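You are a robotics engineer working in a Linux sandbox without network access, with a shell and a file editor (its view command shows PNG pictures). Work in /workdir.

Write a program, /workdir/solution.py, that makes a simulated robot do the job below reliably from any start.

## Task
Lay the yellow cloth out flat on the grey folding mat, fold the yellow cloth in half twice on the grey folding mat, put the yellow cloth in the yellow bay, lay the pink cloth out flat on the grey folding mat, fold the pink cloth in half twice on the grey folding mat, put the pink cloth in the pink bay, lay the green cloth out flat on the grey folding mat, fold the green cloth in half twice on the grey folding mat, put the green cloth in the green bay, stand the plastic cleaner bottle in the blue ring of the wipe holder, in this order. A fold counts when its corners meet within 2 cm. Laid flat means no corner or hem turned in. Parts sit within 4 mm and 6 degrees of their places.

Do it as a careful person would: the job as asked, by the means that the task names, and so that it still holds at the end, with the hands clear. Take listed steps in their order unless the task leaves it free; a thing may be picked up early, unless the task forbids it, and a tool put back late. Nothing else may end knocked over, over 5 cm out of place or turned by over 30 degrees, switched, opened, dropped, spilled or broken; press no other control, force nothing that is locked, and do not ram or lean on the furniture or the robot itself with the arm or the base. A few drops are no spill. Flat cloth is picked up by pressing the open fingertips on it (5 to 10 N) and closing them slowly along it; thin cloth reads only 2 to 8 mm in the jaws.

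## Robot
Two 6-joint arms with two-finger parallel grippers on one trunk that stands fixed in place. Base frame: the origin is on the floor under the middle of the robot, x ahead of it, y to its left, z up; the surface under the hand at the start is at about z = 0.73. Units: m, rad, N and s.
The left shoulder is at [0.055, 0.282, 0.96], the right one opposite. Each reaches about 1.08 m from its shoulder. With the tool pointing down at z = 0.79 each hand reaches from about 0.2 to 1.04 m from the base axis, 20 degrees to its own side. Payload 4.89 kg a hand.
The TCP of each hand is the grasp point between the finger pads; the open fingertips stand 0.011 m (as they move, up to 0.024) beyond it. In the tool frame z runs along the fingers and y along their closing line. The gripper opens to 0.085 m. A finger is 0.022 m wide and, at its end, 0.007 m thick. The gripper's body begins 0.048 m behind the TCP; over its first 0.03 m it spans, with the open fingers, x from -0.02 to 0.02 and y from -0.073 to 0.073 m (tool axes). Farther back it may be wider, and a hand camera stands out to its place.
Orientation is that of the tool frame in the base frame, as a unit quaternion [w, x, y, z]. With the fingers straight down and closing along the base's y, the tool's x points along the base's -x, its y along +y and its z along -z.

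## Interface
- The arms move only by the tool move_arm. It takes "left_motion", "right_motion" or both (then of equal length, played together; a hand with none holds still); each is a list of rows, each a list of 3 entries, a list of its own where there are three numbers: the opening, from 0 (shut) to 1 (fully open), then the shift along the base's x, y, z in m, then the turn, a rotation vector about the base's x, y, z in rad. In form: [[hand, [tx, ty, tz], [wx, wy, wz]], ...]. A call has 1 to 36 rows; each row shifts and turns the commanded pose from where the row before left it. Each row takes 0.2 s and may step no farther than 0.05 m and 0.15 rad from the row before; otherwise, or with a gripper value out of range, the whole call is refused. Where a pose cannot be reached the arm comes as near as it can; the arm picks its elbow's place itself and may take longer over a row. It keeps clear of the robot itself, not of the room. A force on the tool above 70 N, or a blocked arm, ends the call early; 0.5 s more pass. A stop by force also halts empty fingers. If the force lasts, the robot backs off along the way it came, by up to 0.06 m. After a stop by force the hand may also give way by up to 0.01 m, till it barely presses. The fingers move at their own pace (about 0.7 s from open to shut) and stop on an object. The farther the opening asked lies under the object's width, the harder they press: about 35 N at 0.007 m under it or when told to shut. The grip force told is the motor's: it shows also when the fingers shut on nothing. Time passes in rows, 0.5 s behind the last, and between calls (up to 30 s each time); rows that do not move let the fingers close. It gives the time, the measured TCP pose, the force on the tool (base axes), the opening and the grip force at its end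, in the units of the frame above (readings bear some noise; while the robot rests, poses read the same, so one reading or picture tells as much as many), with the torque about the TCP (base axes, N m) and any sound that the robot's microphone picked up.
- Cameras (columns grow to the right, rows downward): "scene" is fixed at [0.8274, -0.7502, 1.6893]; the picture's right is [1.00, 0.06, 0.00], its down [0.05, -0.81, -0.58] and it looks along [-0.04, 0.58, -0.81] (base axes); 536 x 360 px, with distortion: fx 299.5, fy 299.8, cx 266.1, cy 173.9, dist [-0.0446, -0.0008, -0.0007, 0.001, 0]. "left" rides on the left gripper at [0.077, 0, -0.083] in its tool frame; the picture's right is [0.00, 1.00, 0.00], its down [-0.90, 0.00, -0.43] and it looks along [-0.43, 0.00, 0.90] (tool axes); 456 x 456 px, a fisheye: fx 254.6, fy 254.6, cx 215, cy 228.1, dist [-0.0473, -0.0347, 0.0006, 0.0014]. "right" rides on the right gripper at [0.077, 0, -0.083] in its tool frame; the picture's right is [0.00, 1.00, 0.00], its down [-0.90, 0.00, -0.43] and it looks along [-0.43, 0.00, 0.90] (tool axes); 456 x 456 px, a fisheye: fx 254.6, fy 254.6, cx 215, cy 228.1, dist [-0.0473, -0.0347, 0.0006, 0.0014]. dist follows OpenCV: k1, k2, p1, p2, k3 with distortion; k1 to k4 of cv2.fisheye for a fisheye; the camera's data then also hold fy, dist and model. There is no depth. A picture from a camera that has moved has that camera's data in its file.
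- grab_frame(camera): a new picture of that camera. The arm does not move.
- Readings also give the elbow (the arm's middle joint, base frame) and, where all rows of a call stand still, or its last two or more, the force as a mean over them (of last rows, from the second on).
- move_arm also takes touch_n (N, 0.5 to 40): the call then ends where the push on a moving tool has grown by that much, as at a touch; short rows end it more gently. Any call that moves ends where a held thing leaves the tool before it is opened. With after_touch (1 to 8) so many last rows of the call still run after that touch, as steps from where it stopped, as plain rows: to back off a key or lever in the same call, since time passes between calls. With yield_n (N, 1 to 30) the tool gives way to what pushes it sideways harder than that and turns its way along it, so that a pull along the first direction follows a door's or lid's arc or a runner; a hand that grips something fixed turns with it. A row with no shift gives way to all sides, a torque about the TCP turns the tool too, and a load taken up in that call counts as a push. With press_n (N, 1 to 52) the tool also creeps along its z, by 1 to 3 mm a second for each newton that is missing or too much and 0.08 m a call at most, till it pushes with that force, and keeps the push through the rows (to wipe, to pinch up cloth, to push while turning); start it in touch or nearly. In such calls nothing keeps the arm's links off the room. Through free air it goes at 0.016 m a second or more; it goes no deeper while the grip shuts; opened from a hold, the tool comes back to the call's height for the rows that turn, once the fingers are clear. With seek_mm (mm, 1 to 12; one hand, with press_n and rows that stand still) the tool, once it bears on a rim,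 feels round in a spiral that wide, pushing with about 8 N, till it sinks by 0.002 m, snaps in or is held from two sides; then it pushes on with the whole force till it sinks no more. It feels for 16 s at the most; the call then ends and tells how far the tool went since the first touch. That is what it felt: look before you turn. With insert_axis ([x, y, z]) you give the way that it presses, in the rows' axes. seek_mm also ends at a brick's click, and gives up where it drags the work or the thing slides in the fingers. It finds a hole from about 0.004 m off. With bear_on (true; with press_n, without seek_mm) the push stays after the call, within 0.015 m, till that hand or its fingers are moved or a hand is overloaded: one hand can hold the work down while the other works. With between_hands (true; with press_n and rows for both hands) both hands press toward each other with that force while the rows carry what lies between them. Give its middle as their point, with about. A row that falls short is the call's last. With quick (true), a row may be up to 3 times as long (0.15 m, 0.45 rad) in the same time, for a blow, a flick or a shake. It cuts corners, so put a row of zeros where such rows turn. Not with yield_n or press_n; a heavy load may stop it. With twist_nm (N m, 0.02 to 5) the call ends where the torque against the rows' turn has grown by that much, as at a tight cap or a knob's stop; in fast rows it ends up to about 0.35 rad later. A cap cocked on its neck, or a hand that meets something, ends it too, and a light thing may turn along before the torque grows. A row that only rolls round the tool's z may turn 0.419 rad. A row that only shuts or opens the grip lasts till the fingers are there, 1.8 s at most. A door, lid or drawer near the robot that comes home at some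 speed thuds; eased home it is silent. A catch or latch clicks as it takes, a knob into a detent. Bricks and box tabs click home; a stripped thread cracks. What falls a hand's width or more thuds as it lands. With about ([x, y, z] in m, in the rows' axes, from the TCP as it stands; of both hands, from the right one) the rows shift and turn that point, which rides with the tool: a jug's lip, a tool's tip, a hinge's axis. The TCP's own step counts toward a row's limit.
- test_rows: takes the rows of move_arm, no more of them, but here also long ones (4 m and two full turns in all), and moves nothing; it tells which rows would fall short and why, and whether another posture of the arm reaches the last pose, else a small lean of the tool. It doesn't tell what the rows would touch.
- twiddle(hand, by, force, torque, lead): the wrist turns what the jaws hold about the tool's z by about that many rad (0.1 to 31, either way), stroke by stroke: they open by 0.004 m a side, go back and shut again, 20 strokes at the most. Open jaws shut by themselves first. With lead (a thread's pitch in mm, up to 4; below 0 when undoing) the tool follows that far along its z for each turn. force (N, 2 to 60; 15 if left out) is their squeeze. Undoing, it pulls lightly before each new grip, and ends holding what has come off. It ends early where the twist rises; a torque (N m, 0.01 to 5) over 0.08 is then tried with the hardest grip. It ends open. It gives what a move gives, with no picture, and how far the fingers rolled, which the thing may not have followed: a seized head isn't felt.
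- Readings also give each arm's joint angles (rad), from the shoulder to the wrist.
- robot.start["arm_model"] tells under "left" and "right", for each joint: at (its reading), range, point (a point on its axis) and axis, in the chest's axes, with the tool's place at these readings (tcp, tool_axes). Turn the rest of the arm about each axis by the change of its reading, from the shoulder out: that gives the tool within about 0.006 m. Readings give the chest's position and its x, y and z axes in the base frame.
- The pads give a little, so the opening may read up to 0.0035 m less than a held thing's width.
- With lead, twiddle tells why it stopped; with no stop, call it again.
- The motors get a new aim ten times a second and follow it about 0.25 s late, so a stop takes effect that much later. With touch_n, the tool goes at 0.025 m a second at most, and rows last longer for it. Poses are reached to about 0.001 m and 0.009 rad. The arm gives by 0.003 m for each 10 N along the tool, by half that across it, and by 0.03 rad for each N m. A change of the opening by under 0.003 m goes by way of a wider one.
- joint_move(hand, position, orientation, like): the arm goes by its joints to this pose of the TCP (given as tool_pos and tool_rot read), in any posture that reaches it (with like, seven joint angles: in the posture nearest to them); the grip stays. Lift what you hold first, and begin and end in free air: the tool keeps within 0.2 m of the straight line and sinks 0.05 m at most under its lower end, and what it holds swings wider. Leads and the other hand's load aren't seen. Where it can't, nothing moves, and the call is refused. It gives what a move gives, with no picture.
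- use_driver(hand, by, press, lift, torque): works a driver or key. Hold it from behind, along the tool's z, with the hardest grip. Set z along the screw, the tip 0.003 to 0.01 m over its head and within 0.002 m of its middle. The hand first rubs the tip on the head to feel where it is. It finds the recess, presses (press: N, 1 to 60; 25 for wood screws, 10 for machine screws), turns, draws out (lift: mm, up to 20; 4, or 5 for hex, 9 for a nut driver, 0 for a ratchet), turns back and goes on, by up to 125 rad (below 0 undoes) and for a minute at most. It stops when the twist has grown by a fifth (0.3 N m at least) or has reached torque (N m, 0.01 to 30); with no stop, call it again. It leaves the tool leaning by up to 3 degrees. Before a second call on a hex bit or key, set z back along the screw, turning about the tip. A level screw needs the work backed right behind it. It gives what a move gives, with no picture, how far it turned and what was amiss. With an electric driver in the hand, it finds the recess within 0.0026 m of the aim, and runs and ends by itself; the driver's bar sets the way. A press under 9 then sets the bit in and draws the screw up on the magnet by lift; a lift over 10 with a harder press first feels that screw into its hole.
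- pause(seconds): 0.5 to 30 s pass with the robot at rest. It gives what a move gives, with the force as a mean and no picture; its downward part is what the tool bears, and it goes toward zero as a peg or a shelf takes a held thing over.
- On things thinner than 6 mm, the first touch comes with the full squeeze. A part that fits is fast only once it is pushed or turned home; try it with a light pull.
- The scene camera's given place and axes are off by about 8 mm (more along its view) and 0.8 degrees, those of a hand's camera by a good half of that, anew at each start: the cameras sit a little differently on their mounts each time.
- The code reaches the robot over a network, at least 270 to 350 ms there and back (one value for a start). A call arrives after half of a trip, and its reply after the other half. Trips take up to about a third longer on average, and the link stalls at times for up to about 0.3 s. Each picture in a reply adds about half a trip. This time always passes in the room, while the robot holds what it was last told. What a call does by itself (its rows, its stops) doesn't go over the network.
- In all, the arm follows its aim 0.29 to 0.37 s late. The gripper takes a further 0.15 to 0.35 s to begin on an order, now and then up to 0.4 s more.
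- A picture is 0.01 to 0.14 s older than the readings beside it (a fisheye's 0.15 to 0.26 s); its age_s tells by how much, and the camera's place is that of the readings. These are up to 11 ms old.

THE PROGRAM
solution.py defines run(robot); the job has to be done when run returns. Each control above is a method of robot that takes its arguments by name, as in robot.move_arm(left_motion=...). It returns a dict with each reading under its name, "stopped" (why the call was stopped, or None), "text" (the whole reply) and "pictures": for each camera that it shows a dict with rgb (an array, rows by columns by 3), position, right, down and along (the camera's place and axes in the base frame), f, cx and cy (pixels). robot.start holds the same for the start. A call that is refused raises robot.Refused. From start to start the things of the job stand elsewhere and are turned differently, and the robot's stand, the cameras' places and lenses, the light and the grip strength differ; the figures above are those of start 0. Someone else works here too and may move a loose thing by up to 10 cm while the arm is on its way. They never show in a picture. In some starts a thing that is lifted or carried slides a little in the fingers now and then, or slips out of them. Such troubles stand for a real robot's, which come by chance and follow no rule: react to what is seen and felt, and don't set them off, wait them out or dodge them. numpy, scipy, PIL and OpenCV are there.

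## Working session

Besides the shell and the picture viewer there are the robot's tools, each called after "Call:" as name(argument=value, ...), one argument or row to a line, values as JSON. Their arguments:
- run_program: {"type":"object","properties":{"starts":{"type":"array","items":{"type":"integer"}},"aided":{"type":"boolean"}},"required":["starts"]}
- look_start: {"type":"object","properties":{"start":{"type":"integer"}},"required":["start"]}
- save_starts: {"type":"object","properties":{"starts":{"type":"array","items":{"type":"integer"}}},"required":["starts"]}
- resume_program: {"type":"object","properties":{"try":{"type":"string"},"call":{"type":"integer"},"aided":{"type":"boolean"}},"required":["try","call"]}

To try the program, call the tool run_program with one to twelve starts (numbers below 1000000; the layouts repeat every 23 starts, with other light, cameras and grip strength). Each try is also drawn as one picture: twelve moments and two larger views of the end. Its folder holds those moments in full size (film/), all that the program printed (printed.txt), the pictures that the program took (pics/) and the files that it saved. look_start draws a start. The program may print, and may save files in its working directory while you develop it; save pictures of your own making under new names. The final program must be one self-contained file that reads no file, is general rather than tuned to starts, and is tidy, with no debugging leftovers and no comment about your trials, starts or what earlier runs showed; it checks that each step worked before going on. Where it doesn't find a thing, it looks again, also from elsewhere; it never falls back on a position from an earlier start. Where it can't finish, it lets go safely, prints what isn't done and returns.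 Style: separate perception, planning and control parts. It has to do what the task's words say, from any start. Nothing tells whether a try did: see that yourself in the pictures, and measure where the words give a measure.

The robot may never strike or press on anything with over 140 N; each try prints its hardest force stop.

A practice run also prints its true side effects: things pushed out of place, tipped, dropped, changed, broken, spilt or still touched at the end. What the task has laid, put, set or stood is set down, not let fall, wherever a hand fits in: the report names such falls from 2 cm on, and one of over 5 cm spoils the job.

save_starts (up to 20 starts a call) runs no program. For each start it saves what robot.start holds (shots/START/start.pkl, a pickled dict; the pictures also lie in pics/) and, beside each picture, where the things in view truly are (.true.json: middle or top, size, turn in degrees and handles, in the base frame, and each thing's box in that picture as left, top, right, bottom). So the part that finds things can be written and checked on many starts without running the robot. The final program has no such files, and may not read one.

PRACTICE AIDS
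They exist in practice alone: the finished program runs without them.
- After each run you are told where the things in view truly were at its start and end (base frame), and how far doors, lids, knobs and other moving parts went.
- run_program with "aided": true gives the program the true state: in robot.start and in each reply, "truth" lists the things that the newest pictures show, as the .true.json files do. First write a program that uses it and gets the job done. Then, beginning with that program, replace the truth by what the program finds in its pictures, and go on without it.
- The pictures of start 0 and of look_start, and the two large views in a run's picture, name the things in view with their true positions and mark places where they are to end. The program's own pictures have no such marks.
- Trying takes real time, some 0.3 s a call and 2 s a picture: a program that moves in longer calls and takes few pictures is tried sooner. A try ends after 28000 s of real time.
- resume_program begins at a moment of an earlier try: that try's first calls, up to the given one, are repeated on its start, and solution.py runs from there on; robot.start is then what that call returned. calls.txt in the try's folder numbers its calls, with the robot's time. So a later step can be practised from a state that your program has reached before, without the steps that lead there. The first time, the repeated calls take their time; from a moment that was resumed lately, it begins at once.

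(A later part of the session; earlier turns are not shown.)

View /workdir/view/m.png

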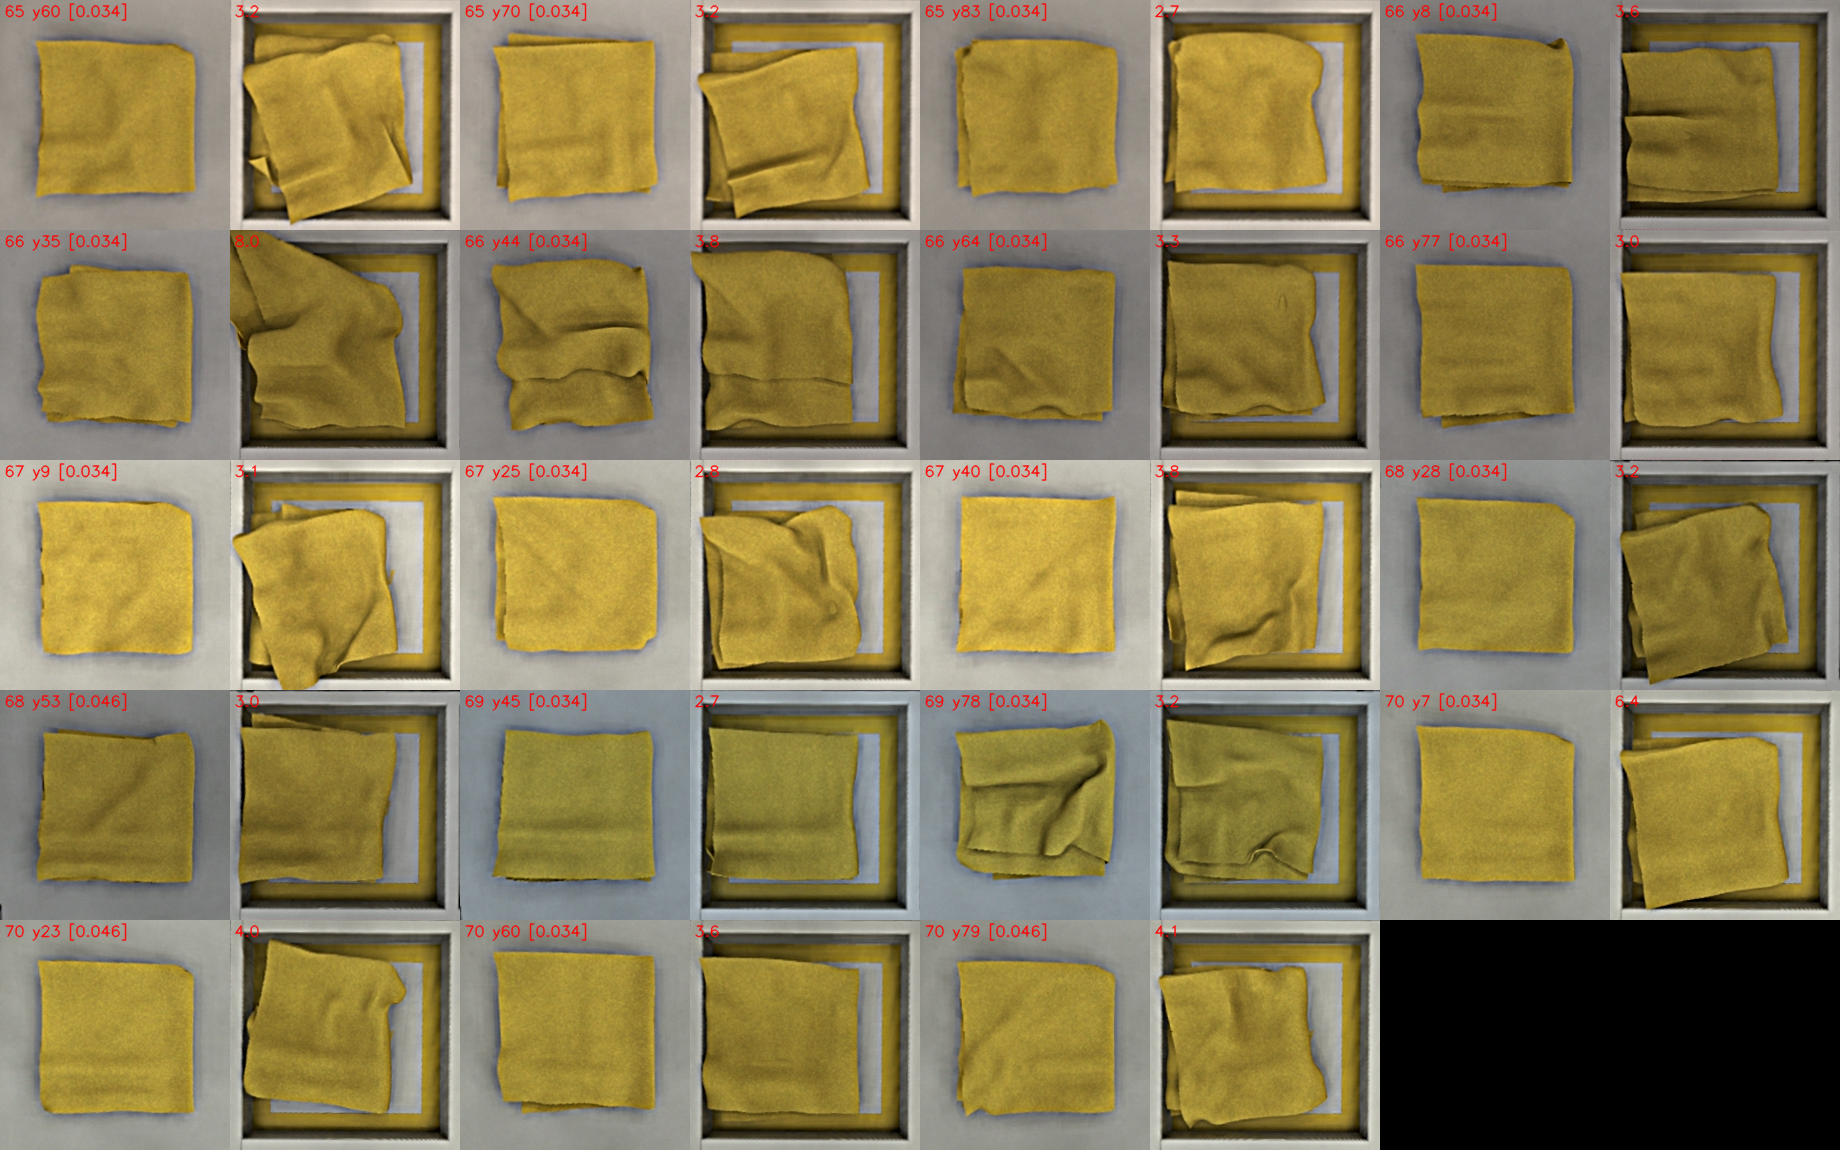

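```bash
cd /workdir && wc -l src/*.py && ls dev tries 2>/dev/null | head -120
```

```text
   98 src/1_common.py
  614 src/2_perception.py
  704 src/3_planning.py
  446 src/4_control.py
 1862 total
dev:
acts.py
ba.py
base.py
build.py
cal.py
cb.py
cz.py
e1.py
e2.py
e3.py
e4.py
ears.py
ed.py
f2.py
f3.py
fm.py
folds.py
guard.py
lib.py
lib0.py
mock.py
montage.py
nf.py
nf2.py
ob.py
pinches.py
pr.py
ps.py
pstat.py
q.py
raw.py
rb.py
rb2.py
replan.py
seq.py
show.py
sl.py
st.py
t1.py
t2.py
t3.py
t_cal.py
t_f2.py
t_flat.py
t_hold.py
t_rub.py
t_tips.py
tw.py
x10.py
x11.py
x12.py
x13.py
x14.py
x15.py
x16.py
x8.py
x9.py
xbuild.sh
xcommon.py
zoom.py
```

```bash
cd /workdir && cat src/1_common.py && cat src/3_planning.py
```

```text
"""Flattens three cloths, folds each twice, puts each in its bay and stands the bottle in its ring.

Three parts follow the shared helpers: perception (pictures to things on the table), planning
(things to grips and paths) and control (paths to robot calls, with a check after each step).
"""
from contextlib import suppress
from dataclasses import dataclass, field, replace
from itertools import combinations, product

import cv2
import numpy as np
from scipy.optimize import least_squares
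from scipy.spatial.transform import Rotation
import time, pickle  #DBG
LOGF = []  #DBG
def log(*a):  #DBG
    if not LOGF: LOGF.append(open('log.txt', 'w'))  #DBG
    print(*[np.round(x, 4).tolist() if isinstance(x, np.ndarray) else round(float(x), 4) if isinstance(x, (float, np.floating)) else x for x in a], file=LOGF[0], flush=True)  #DBG
OPT = {}  #DBG

HANDS = ("left", "right")
SIDE = {"left": 1.0, "right": -1.0}
OTHER = {"left": "right", "right": "left"}
CLOTHS = ("yellow", "pink", "green")
UP = np.array([0.0, 0.0, 1.0])

TABLE_Z = 0.73
TABLE_MIDDLE, TABLE_HALF = np.array([0.9, -0.07]), np.array([0.33, 0.6])     # the part that is searched
MAT_Z = TABLE_Z + 0.003
HOLDER_FLOOR_Z = TABLE_Z + 0.005
HOLDER_WALL = 0.013         # its thickness
BAY_FRAME = 0.015
BOTTLE_WIDTH = 0.05
CAP_HEIGHT = 0.122          # of the cap's middle over the bottle's foot
CLOTH_SIDE = 0.256
CLOTH_THICKNESS = 0.0012


def norm(v):
    return np.linalg.norm(v, axis=-1)


def unit(v):
    v = np.asarray(v, float)
    return v / np.maximum(norm(v), 1e-12)[..., None]


def heading(angle):
    return np.array([np.cos(angle), np.sin(angle)])


def bearing(v):
    return np.arctan2(v[..., 1], v[..., 0])


def wrap(angle, period=2 * np.pi):
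    return (angle + period / 2) % period - period / 2


def perp(v):
    return np.array([-v[1], v[0]])


def turned(v, angle):
    return np.cos(angle) * v + np.sin(angle) * perp(v)


def cross(a, b):
    return a[..., 0] * b[..., 1] - a[..., 1] * b[..., 0]


def at(xy, z):
    return np.array([xy[0], xy[1], z])


def bell(x, width):
    return np.exp(-(x / width) ** 2)


@dataclass
class Square:
    """A square lying level at height z."""
    centre: np.ndarray
    yaw: float
    side: float
    z: float

    def point(self, ahead, left=0.0):
        return self.centre + ahead * heading(self.yaw) + left * perp(heading(self.yaw))

    def normals(self):
        return np.array([heading(self.yaw + k * np.pi / 2) for k in range(4)])

    def outside(self, xy):
        """How far points lie outside the square; below zero inside it."""
        return ((np.asarray(xy) - self.centre) @ self.normals().T).max(-1) - self.side / 2




# ======================================================================================
# Planning
# ======================================================================================

OPEN = 0.085
PRESS_FORCE = 9.0           # of the fingertips on the cloth, to pinch or to slide it
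PARTING_FORCE = 5.0         # to draw a pleat flat
STROKE_FORCE = 3.5          # to smooth it
PINCH_GAP = 0.038           # fingers that start closer together often slide over the cloth
SHOULDER = {hand: np.array([0.06, 0.42 * SIDE[hand], 0.96]) for hand in HANDS}
UPPER_ARM, FOREARM, WRIST_OFFSET, WRIST_LINK, TOOL_LENGTH = 0.425, 0.392, 0.134, 0.1, 0.242
YAW_RANGE = 2.6             # how far a hand may be turned from its arm's heading
SHELF = np.array([0.775, 0.5])      # the arms stay out of the room beyond this x and y
BOTTLE_GRIP = 0.078         # how far over its foot the bottle is held
LEVEL = np.zeros(2)

# Balls that cover a hand with its camera: x, y, z in the tool frame, and the radius.
HAND_BALLS = np.array([[0, 0.018, 0, 0.02], [0, -0.018, 0, 0.02], [0, 0.048, -0.055, 0.025],
                       [0, -0.048, -0.055, 0.025], [0, 0, -0.1, 0.048], [0, 0, -0.16, 0.048],
                       [0.072, 0, -0.1, 0.038], [-0.04, 0, -0.125, 0.038], [0, 0, -0.26, 0.062]])


def tip_length(gap):
    """How far the fingertips stand beyond the TCP."""
    return 0.024 - 0.013 * (gap / OPEN) ** 2.5


def lean_matrix(lean):
    return cv2.Rodrigues(np.array([lean[1], -lean[0], 0.0]))[0]


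@dataclass
class Pose:
    """A hand pointing down, turned by yaw, its fingers then swung toward lean by |lean| rad.

    The fingers close across heading(yaw); the camera sits behind them, seen along that heading.
    """
    pos: np.ndarray
    yaw: float
    gap: float
    lean: np.ndarray

    @classmethod
    def measured(cls, position, quaternion, gap, near_yaw):
        axes = Rotation.from_quat(np.roll(quaternion, -1)).as_matrix()
        lean = unit(axes[:2, 2]) * np.arccos(np.clip(-axes[2, 2], -1, 1))
        yaw = bearing(-lean_matrix(lean).T @ axes[:, 0])
        return cls(np.array(position, float), near_yaw + wrap(yaw - near_yaw), gap, lean)

    @property
    def axes(self):
        c, s = heading(self.yaw)
        return lean_matrix(self.lean) @ np.array([[-c, -s, 0], [-s, c, 0], [0, 0, -1]])

    @property
    def axis(self):
        return -lean_matrix(self.lean)[:, 2]

    @property
    def tip(self):
        return self.pos + tip_length(self.gap) * self.axis

    def moved(self, shift=0.0, gap=None):
        return replace(self, pos=self.pos + shift, gap=self.gap if gap is None else gap)

    def toward(self, goal, share):
        return Pose(self.pos + share * (goal.pos - self.pos), self.yaw + share * (goal.yaw - self.yaw),
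                    goal.gap, self.lean + share * (goal.lean - self.lean))


def finger_dip(pose):
    """How far the lowest corner of a leaning hand's fingertips lies under their middle."""
    return 0.011 * abs(pose.axes[2, 0]) + (pose.gap / 2 + 0.007) * abs(pose.axes[2, 1])


def arm_heading(hand, point):
    out = point[:2] - SHOULDER[hand][:2]
    return bearing(out) + SIDE[hand] * np.arcsin(WRIST_OFFSET / max(norm(out), 0.14))


def wrist_points(hand, pose):
    """The three wrist joints, from the hand back to the forearm."""
    axis = pose.axis
    flange = pose.pos - TOOL_LENGTH * axis
    x, y = perp(heading(arm_heading(hand, flange)))
    middle = flange - WRIST_LINK * unit([-axis[2] * y, axis[2] * x, axis[0] * y - axis[1] * x])
    return flange, middle, middle + SIDE[hand] * WRIST_OFFSET * np.array([x, y, 0])


def spare_reach(hand, pose):
    return UPPER_ARM + FOREARM - norm(wrist_points(hand, pose)[2] - SHOULDER[hand])


def arm_balls(hand, pose):
    """Balls that cover a hand, its wrist and its forearm."""
    flange, middle, wrist = wrist_points(hand, pose)
    span, back = norm(SHOULDER[hand] - wrist), unit(SHOULDER[hand] - wrist)
    cosine = min((FOREARM ** 2 + span ** 2 - UPPER_ARM ** 2) / (2 * FOREARM * span), 1)
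    forearm = cosine * back + np.sqrt(1 - cosine ** 2) * unit(UP - back[2] * back)
    links = [flange, middle, (middle + wrist) / 2, wrist] + [wrist + s * forearm for s in (0.08, 0.16, 0.24)]
    return (np.vstack([pose.pos + HAND_BALLS[:, :3] @ pose.axes.T, links]),
            np.r_[HAND_BALLS[:, 3], np.full(len(links), 0.062)])


def reaching(hand, tip, yaw, gap, lean=LEVEL, way=None, spare=0.012):
    """The pose with the fingertips at tip, leaned further (toward way) as far as the reach needs."""
    way = heading(arm_heading(hand, tip)) if way is None else way
    for extra in np.arange(0, 1.0, 0.03):
        pose = Pose(tip, yaw, gap, lean + extra * way)
        pose = pose.moved(-tip_length(gap) * pose.axis)
        if spare_reach(hand, pose) >= spare:
            break
    return pose


def awkwardness(poses):
    """How far the hands are turned from where their cameras point away from each other."""
    return sum(abs(pose.yaw + 0.6 * SIDE[hand]) for hand, pose in poses.items())


def steps(poses, stages, stride=0.045):
    """Both hands' poses, row by row, through the stages; a stage maps hands to their next poses."""
    for stage in stages:
        goal = {**poses, **stage}
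        count = int(np.ceil(max(max(norm(goal[h].pos - poses[h].pos) / stride, 1,
                                    (abs(goal[h].yaw - poses[h].yaw) + norm(goal[h].lean - poses[h].lean)) / 0.145)
                                for h in HANDS)))
        for i in range(1, count + 1):
            yield {hand: poses[hand].toward(goal[hand], i / count) for hand in HANDS}
        poses = goal


def lay_track(hang, brush, last=0.003):
    """The fingertips' distance from their end and their height while they lay hanging cloth down.

    The track starts flat enough for the surface to brush the hem backward.
    """
    return [(hang + brush, hang + 0.02), (hang + brush - 0.07, hang - 0.03), (0.025, last + 0.017), (0.0, last)]


@dataclass
class Grip:
    """A pinch. Its directions are those at pick-up; they turn with the hand."""
    xy: np.ndarray          # where the fingertips come down, midway between them
    ridge: np.ndarray       # along the pleat that they raise
    facing: np.ndarray      # what has to point forward when the cloth is laid
    inward: np.ndarray      # the step to a second try
    gap: float = PINCH_GAP
    parting: list = ()              # the shifts and openings that draw the pleat flat on letting go
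    lean: np.ndarray = field(default_factory=LEVEL.copy)
    drift: np.ndarray = None        # the hand's shift while the fingers shut
    peel: np.ndarray = None         # to take two loose layers, the top one is slid this far and back
    least: float = 0.0013           # the opening reads at least this much when all the layers are held
    firm: bool = False              # whether no layer may creep in the fingers


@dataclass
class Handling:
    """One go at a cloth. Approach, lift and lay are lists of stages."""
    grips: dict
    approach: list
    lift: list
    lay: list
    parting: list           # step by step, each hand with its shift and opening as it lets go
    way: np.ndarray         # in which the cloth is laid
    stretch: float = 0.0    # how far two hands may part to pull the cloth taut before they lay it


@dataclass
class Slide:
    """Both hands press on the cloth and one or both slide along the table, which leaves no pleat."""
    grips: dict
    approach: list
    goal: dict
    force: float
    after: "Progress"


@dataclass
class Progress:
    """What is known of a cloth beyond what the pictures show."""
    folds: int = None               # as last seen; None while it is neither flat nor neatly folded
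    crease: np.ndarray = None       # the side on which the last fold has left its crease
    loose: np.ndarray = None        # the diagonal toward the four corners, once it is folded twice
    held: list = field(default_factory=list)        # the points by which it was last laid
    missed: list = field(default_factory=list)      # where pinches have failed since
    stroked: list = field(default_factory=list)     # where it has been smoothed since
    towed: bool = False

    def laid(self, way):
        """The same for the twice folded cloth with its crease turned toward way."""
        return replace(self, crease=way, loose=turned(self.loose, bearing(way) - bearing(self.crease)))

    def after(self, handling, held):
        """What is known once a handling has left the cloth with these points."""
        if self.folds == 2:
            return self.laid(handling.way)
        hem = [xy for xy, grip in zip(held, handling.grips.values()) if grip.peel is not None]
        loose = unit(hem[0] - np.mean(held, axis=0)) - handling.way if hem else None
        return Progress(self.folds, handling.way, loose, held)


class Planner:
    """Finds poses and paths that the arms can reach without meeting each other, the bottle or the shelf."""

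    def __init__(self):
        self.mat = None
        self.brink = None
        self.bays = {}
        self.cap = None
        self.random = np.random.default_rng(0)

    # ------------------------------------------------------------ free motion

    def clear(self, poses):
        balls = {hand: arm_balls(hand, pose) for hand, pose in poses.items()}
        for hand, (points, radii) in balls.items():
            pose = poses[hand]
            if spare_reach(hand, pose) < 0.002 or abs(pose.yaw - arm_heading(hand, pose.pos)) > YAW_RANGE:
                return False
            if (norm(np.maximum(SHELF - points[:, :2], 0)) < radii + 0.005).any():
                return False
            if self.cap is not None:
                over = np.maximum(points[:, 2] - self.cap[2], 0)
                if (np.hypot(norm(points[:, :2] - self.cap[:2]), over) < radii + 0.035).any():
                    return False
        if len(balls) < 2:
            return True
        (a, a_radii), (b, b_radii) = balls.values()
        return (norm(a[:, None] - b) - a_radii[:, None] - b_radii).min() > 0.012

    def passable(self, poses, stages):
        return all(self.clear(row) for row in list(steps(poses, stages))[:0:-2])

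    def park(self, hand):
        return reaching(hand, np.array([0.6, 0.42 * SIDE[hand] - 0.04, TABLE_Z + 0.27]), 0.0, OPEN)

    def route(self, poses, goal):
        """Stages through free air to the goal, or None."""
        parked = {hand: self.park(hand) for hand in HANDS}
        for via in ([], *([{hand: pose}] for hand, pose in goal.items()), [parked]):
            if self.passable(poses, via + [{**poses, **goal}]):
                return via + [{**poses, **goal}]
        return None

    def lookout(self, hand, xy, yaw=0.0, height=0.235):
        """A pose over a spot, drawn back toward the robot as far as it takes to be clear."""
        for back in np.arange(0, 0.3, 0.03):
            pose = reaching(hand, at(xy, TABLE_Z + height) - [back, 0, 0], yaw, OPEN)
            if self.clear({hand: pose}):
                break
        return pose

    def watch(self):
        """Both hands over the mat, where their cameras see all of it."""
        return {hand: self.lookout(hand, self.mat.centre + [0.01, 0.11 * SIDE[hand]]) for hand in HANDS}

    def calibration_poses(self):
        return [{hand: self.lookout(hand, self.mat.centre + [-0.06, apart * SIDE[hand]], yaw * SIDE[hand], height)
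                 for hand in HANDS} for apart, yaw, height in ((0.16, 0.9, 0.26), (0.13, -0.9, 0.19))]

    def viewpoints(self, xy, hand=None):
        """A hand and two goals from which its camera sees a spot, with the other hand away."""
        hand = hand or ("left" if xy[1] > self.mat.centre[1] else "right")
        middle = np.clip(xy, [0.6, -0.6], [0.92, SHELF[1] - 0.2])
        return hand, [{hand: self.lookout(hand, middle + [0, side * SIDE[hand]]), OTHER[hand]: self.park(OTHER[hand])}
                      for side in (0.07, -0.07)]

    # ------------------------------------------------------------ pinching and laying

    def inland(self, xy):
        """How far points lie from the table's front edge."""
        return (xy - self.mat.centre) @ heading(self.mat.yaw) + self.brink

    def off_holder(self, xy):
        """How far points lie outside the nearest bay; below zero in one."""
        return np.min([bay.outside(xy) for bay in self.bays.values()], axis=0)
< truncated lines 378-540 >
... STROKE_FORCE, after)
            if found:
                log('chosen', 'RUB%.0f' % (1000 * depth), {h: (np.round(g.xy, 3).tolist(), round(float(bearing(g.ridge)), 2)) for h, g in found.grips.items()})  #DBG
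                return found
        return None

    def stretched(self, lay, top, taut):
        """The stages of a lay for hands that have parted from top to taut; it shifts clear of the holder."""
        apart = unit(top["left"].tip - top["right"].tip)
        before, after = ((poses["left"].tip - poses["right"].tip) @ apart for poses in (top, taut))
        gained = max(after - before - 0.004, 0)
        aside = (max(before + gained, CLOTH_SIDE) - max(before, CLOTH_SIDE)) / 2
        log('STRETCH', after, gained)  #DBG
        return [{hand: reaching(hand, pose.tip + (SIDE[hand] * gained / 2 + aside) * apart, pose.yaw, pose.gap, pose.lean)
                 for hand, pose in stage.items()} for stage in lay]

    def flatten(self, poses, cloth, progress):
        """The most promising next go at a cloth that does not lie flat on the mat."""
        def rank(option):
            misses = sum(norm(grip.xy - xy) < 0.012 for grip in option.grips for xy in progress.missed)
            return option.score * 0.3 ** misses * np.exp(0.15 * self.random.standard_normal())

        draped = self.inland(cloth.outline).min() < 0.005 and cloth.area > 0.55 * CLOTH_SIDE ** 2
        found = self.tow(poses, cloth) if (draped or is_flat(cloth)) and not progress.towed else None
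        if not found and cloth.area > 0.88 * CLOTH_SIDE ** 2 and self.mat.outside(cloth.outline).max() < 0.003:
            found = self.smooth(poses, cloth, progress)
        if found:
            return found
        cloth.tips = [tip for tip in cloth.tips if self.inland(tip.xy) > 0.012]
        options = sorted(flattening_options(cloth, progress.held), key=rank, reverse=True)
        log('options', [(o.kind, round(float(o.score), 2)) for o in options[:6]])  #DBG
        for option in options:
            found = self.spread(poses, option) if len(option.grips) == 2 else self.trail(poses, option.grips[0], cloth)
            if found:
                log('chosen', option.kind + '%.2f' % option.score, {h: (np.round(g.xy, 3).tolist(), round(float(bearing(g.ridge)), 2)) for h, g in found.grips.items()})  #DBG
                return found
        return None

    # ------------------------------------------------------------ folding and putting away

    def first_fold(self, poses, cloth):
        """Both hands lift the cloth by its middle line and lay it down doubled, turned to suit the next fold."""
        quad = cloth.quad
        sides = {hand: np.argmax(SIDE[hand] * quad.normals @ perp(heading(self.mat.yaw))) for hand in HANDS}
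        along = unit(quad.middles[sides["left"]] - quad.middles[sides["right"]])
        for slant, side in product((0.9, 0.7, -0.9, -0.7), (-1, 1)):
            facing, way = -side * perp(along), side * heading(self.mat.yaw + slant)
            grips = {hand: Grip(quad.middles[k] - 0.014 * SIDE[hand] * along - 0.002 * facing, along, facing,
                                -0.008 * SIDE[hand] * along, firm=True) for hand, k in sides.items()}
            found = self.carry(poses, grips, self.mat.point(-0.012) + 0.045 * way, way, lay_track(0.11, 0.06, 0.005))
            if found:
                log('chosen', 'F1', {h: (np.round(g.xy, 3).tolist(), round(float(bearing(g.ridge)), 2)) for h, g in found.grips.items()})  #DBG
                return found
        return None

    def second_fold(self, poses, cloth, crease):
        """Both hands lift the doubled cloth by its middle line; its crease lies toward crease.

        They lean apart, so that the outer corners of the fingertips pinch right at the cloth's edges.
        """
        quad = cloth.quad
        first = np.argmax(quad.normals @ crease)
        along = unit(quad.middles[first] - quad.middles[first - 2])
        ends = [(cloth.border_point(quad.middles[first]) - 0.005 * along, along, {}),
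                (cloth.border_point(quad.middles[first - 2]) + 0.004 * along, -along,
                 {"peel": OPT.get('peel', 0.022) * along, "least": 0.0027})]
        ends.sort(key=lambda end: -end[0][1])
        for lean, side, slant in product((0.3, 0.45), (-1, 1), (0.0, 0.4, -0.4)):
            way = side * heading(self.mat.yaw + slant)
            facing = perp(along) * np.sign(perp(along) @ way)
            grips = {hand: Grip(xy - 0.011 * np.cos(lean) * out, out, facing, -0.002 * out, lean=-lean * out, firm=True, **more)
                     for hand, (xy, out, more) in zip(HANDS, ends)}
            found = self.carry(poses, grips, self.mat.point(-0.02) + 0.045 * way, way, lay_track(0.11, 0.06, 0.007))
            if found:
                log('chosen', 'F2', {h: (np.round(g.xy, 3).tolist(), round(float(bearing(g.ridge)), 2)) for h, g in found.grips.items()})  #DBG
                return found
        return None

    def stow(self, poses, cloth, progress, bay):
        """One hand lifts the folded cloth by its crease and lays it in its bay, its corners toward the robot.

        One finger holds the layers still while the other, on the mat, pushes the crease up against it.
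        On letting go, the first finger strokes the top layer back.
        """
        side = np.argmax(cloth.quad.normals @ progress.crease)
        out = cloth.quad.normals[side]
        bite, lean = OPT.get('bite', 0.034), 0.06
        gap = bite + 0.008
        parting = [(-share * gap / 2 * out, share * gap) for share in (0.25, 0.4, 0.55, 0.7, 0.85, 1, 1, 1)]
        grip = Grip(cloth.quad.middles[side] + (gap / 2 - bite) * out, perp(out), out, -0.004 * out, gap, parting,
                    lean=-lean * out, drift=-gap / 2 * out, least=0.0026, firm=True)
        track = lay_track(0.1, 0.062, 0.005)
        for way in sorted(bay.normals(), key=lambda way: -way @ out):
            ahead = heading(self.mat.yaw)
            if way @ ahead > -0.7 and progress.laid(way).loose @ ahead < 0:
                found = self.carry(poses, {"right": grip}, bay.centre + (0.062 - 0.4 * bite) * way, way,
                                   [(track[0][0], 0.17), *track], bay.z, tilt=-lean)
                if found:
                    log('chosen', 'ST', {h: (np.round(g.xy, 3).tolist(), round(float(bearing(g.ridge)), 2)) for h, g in found.grips.items()})  #DBG
                    return found
        return None

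    def corner_lookout(self, bay, loose):
        """The hands' poses for a close, slanted look at the corners of a cloth in its bay."""
        pose = reaching("right", at(bay.centre + CLOTH_SIDE / 4 * loose, bay.z + 0.095), bearing(-loose), OPEN, -0.4 * unit(loose))
        return {"left": self.park("left"), "right": pose}

    def next_go(self, poses, cloth, progress, bay):
        if progress.folds is None:
            return self.flatten(poses, cloth, progress)
        if progress.folds == 0:
            return self.first_fold(poses, cloth)
        if progress.folds == 1:
            return self.second_fold(poses, cloth, progress.crease)
        return self.stow(poses, cloth, progress, bay)

    # ------------------------------------------------------------ the bottle

    def bottle_pose(self, foot, gap, lean):
        """The right hand round the body of an upright bottle whose foot is at this point."""
        yaw = arm_heading("right", foot) + 0.03
        return Pose(foot + BOTTLE_GRIP * UP, yaw, gap, lean * heading(yaw))

    def bottle_track(self, foot, ring):
        """Where the bottle's foot goes on its way over the ring: low round the holder, if that way is free."""
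        ahead, over = heading(self.mat.yaw), at(ring.centre, ring.top + 0.018)
        beyond = max(bay.centre @ ahead + bay.side / 2 for bay in self.bays.values()) + HOLDER_WALL + BOTTLE_WIDTH / 2 + 0.014
        beside = ring.centre + 0.06 * unit(foot[:2] - ring.centre)
        low = [foot[:2], foot[:2] + max(beyond - foot[:2] @ ahead, 0) * ahead, beside + (beyond - beside @ ahead) * ahead]
        line = np.vstack([np.linspace(a, b, 12) for a, b in zip(low, low[1:])])
        if self.off_holder(line).min() < HOLDER_WALL + BOTTLE_WIDTH / 2 + 0.003:
            low = low[:1]
        return [at(xy, foot[2] + 0.008) for xy in low] + [at(low[-1], over[2]), over]

    def bottle_lean(self, foot):
        """The least lean with which the right hand reaches the bottle and can lift it, or None."""
        for lean in np.arange(0.75, 1.2, 0.025):
            if all(spare_reach("right", self.bottle_pose(foot + rise * UP, OPEN, lean)) > 0.003 for rise in (0, 0.04)):
                return lean
        return None


@dataclass
class Option:
    """A way to take hold of a cloth: one grip to trail it by, or two to spread it by."""
    score: float
    grips: list
    span: float = 0.0       # up to which two hands may part
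    square: bool = False    # whether the cloth will hang from two neighbouring corners at its full width
    kind: str = ''  #DBG


def stroking(stroke):
    """Letting go of a pleat while the fingers slide this far."""
    return [(LEVEL, 0.012), (0.4 * stroke, PINCH_GAP + 0.004), (stroke, PINCH_GAP + 0.004)]


def corner_grip(tip, facing):
    """A pleat along the line that halves a corner."""
    out = tip.outward
    return Grip(tip.xy - 0.021 * out, out, facing, -0.009 * out, parting=stroking(0.014 * out))


def hem_grip(xy, out, facing):
    """A pleat across a hem, just inside it."""
    return Grip(xy - 0.011 * out, out, facing, -0.008 * out, parting=stroking(0.008 * out))


def peg_grip(xy, front, aside):
    """A pleat along the front hem, right at its end: the cloth then hangs at its full width, as if pegged out."""
    return Grip(xy - (PINCH_GAP / 2 + 0.012) * front - 0.011 * aside, aside, front, -0.005 * (front + aside),
                parting=stroking(0.045 * front + 0.003 * aside))


def corner_beliefs(cloth, held):
    """Each tip with the belief (0..1) that it is one of the cloth's four corners."""
    def hung(points):
        """How far points lie from the line between the held ones."""
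        line = np.linspace(held[0], held[-1], 20)
        return norm(points[..., None, :] - line).min(-1)

    for tip in cloth.tips:
        pleated = 0.45 * bell(tip.angle - 0.8, 0.35) * min(tip.straight / 0.025, 1)
        # Only a corner gets this far from the rest of the cloth, and a corner hangs lowest.
        far_out = 0.7 * np.clip((norm(cloth.outline - tip.xy).max() / CLOTH_SIDE - 1.1) / 0.15, 0, 1)
        lowest = 0.45 * bell(hung(cloth.outline).max() - hung(tip.xy), 0.012) if held else 0.0
        belief = 1 - (1 - max(tip.cornerness, pleated, 0.04)) * (1 - max(far_out, lowest) * (tip.angle < 2.1))
        yield belief * (1.0 if cloth.room(tip.xy - 0.02 * tip.outward) > 0.04 else 0.1), tip


def front_of(cloth, a, b):
    """Across the line between two points, away from the cloth's middle."""
    normal = perp(unit(a - b))
    return normal * (1 if normal @ (a - cloth.centre) > 0 else -1)


def pair_option(cloth, a, b, belief):
    """Spreading the cloth by two tips, taken for the ends of one hem."""
    distance, along, front = norm(a.xy - b.xy), unit(a.xy - b.xy), front_of(cloth, a.xy, b.xy)
    border = cloth.border(a.xy, b.xy)
    bulge = (cloth.outline[border] - a.xy) @ front
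    score = (belief * (0.25 + 0.75 * bell(max(bulge.max(), 0), 0.03)) * (0.4 + 0.6 * bell(distance - CLOTH_SIDE, 0.04))
             * (0.6 + 0.4 * np.mean(cloth.shade[border] < 0.12)))
    grips, pegs = [], 0
    for tip, aside in ((a, along), (b, -along)):
        hem, flank = sorted(tip.legs, key=lambda leg: leg @ aside)
        if abs(tip.angle - np.pi / 2) < 0.35 and tip.straight > 0.02 and hem @ aside < -0.5 and flank @ front < 0:
            own_front = unit(-flank + np.sign(perp(hem) @ -flank) * perp(hem))
            grips.append(peg_grip(tip.xy, own_front, perp(own_front) * np.sign(perp(own_front) @ -hem)))
            pegs += 1
        else:
            grips.append(corner_grip(tip, turned(tip.outward, np.pi / 4 * np.sign(cross(aside, front)))))
    taut = distance > 0.98 * CLOTH_SIDE and np.abs(bulge).max() < 0.006
    deep = ((a.xy - cloth.outline) @ front).max() > 0.62 * CLOTH_SIDE
    return Option(score, grips, 0.0 if taut else 1.36 * CLOTH_SIDE, pegs == 2 and deep and cloth.area > 0.6 * CLOTH_SIDE ** 2,
                  kind='P%d_' % pegs,  #DBG
                  )


def kite_options(cloth, head, tail, belief):
    """Spreading a drawn-out cloth by one end and by a hem near the other, which lets a free corner hang lowest."""
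    for way in (1, -1):
        run = cloth.run(tail, way)
        length = norm(run[-1] - run[0])
        if length > 0.045:
            i = max(min(len(run) - 24, 150), 35)
            out = -way * perp(unit(run[min(i + 9, len(run) - 1)] - run[i - 9]))
            along = unit(head.xy - run[i])
            front = perp(along) * np.sign(perp(along) @ out)
            yield Option(0.5 * belief * (0.4 + 0.6 * bell(tail.angle - np.pi / 2, 0.4)) * min(0.3 + length / 0.14, 1.2),
                         [corner_grip(head, front), hem_grip(run[i], out, front)], 1.36 * CLOTH_SIDE,
                         kind='K',  #DBG
                         )


def flattening_options(cloth, held):
    cover = cloth.area / CLOTH_SIDE ** 2
    crumpled = np.clip((0.7 - cover) / 0.2, 0.1, 1)
    corners = list(corner_beliefs(cloth, held))
    for belief, tip in corners:
        again = any(norm(tip.xy - xy) < 0.05 for xy in held)
        yield Option((0.02 + 0.13 * belief) * crumpled * (0.3 if again else 1), [corner_grip(tip, -tip.outward)],
                     kind='T',  #DBG
                     )
    for angle in (0.0, np.pi / 2, 0.8, -0.8):
        yield Option(0.002, [Grip(cloth.centre, heading(angle), heading(angle), 0.01 * heading(angle))],
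                     kind='C',  #DBG
                     )
    for (belief_a, a), (belief_b, b) in combinations(corners, 2):
        distance, belief = norm(a.xy - b.xy) / CLOTH_SIDE, np.sqrt(belief_a * belief_b)
        if 0.72 < distance < 1.1:
            fresh = sum(all(norm(tip.xy - xy) > 0.06 for xy in held) for tip in (a, b))
            yield pair_option(cloth, a, b, belief * (0.6 + cover) * (0.3, 0.75, 1.0)[fresh])
        elif distance > 1.12:
            yield from kite_options(cloth, a, b, belief * crumpled)
            yield from kite_options(cloth, b, a, belief * crumpled)
        # Held by a corner and by any far point, the cloth lets a neighbour of that corner hang lowest.
        if distance > 0.55 and not all(any(norm(tip.xy - xy) < 0.05 for xy in held) for tip in (a, b)):
            front = front_of(cloth, a.xy, b.xy)
            yield Option((0.17 * max(belief_a, belief_b) + 0.1 * belief) * min(distance + 0.1, 1) * crumpled,
                         [corner_grip(a, front), corner_grip(b, front)], 1.36 * CLOTH_SIDE,
                         kind='S',  #DBG
                         )
```

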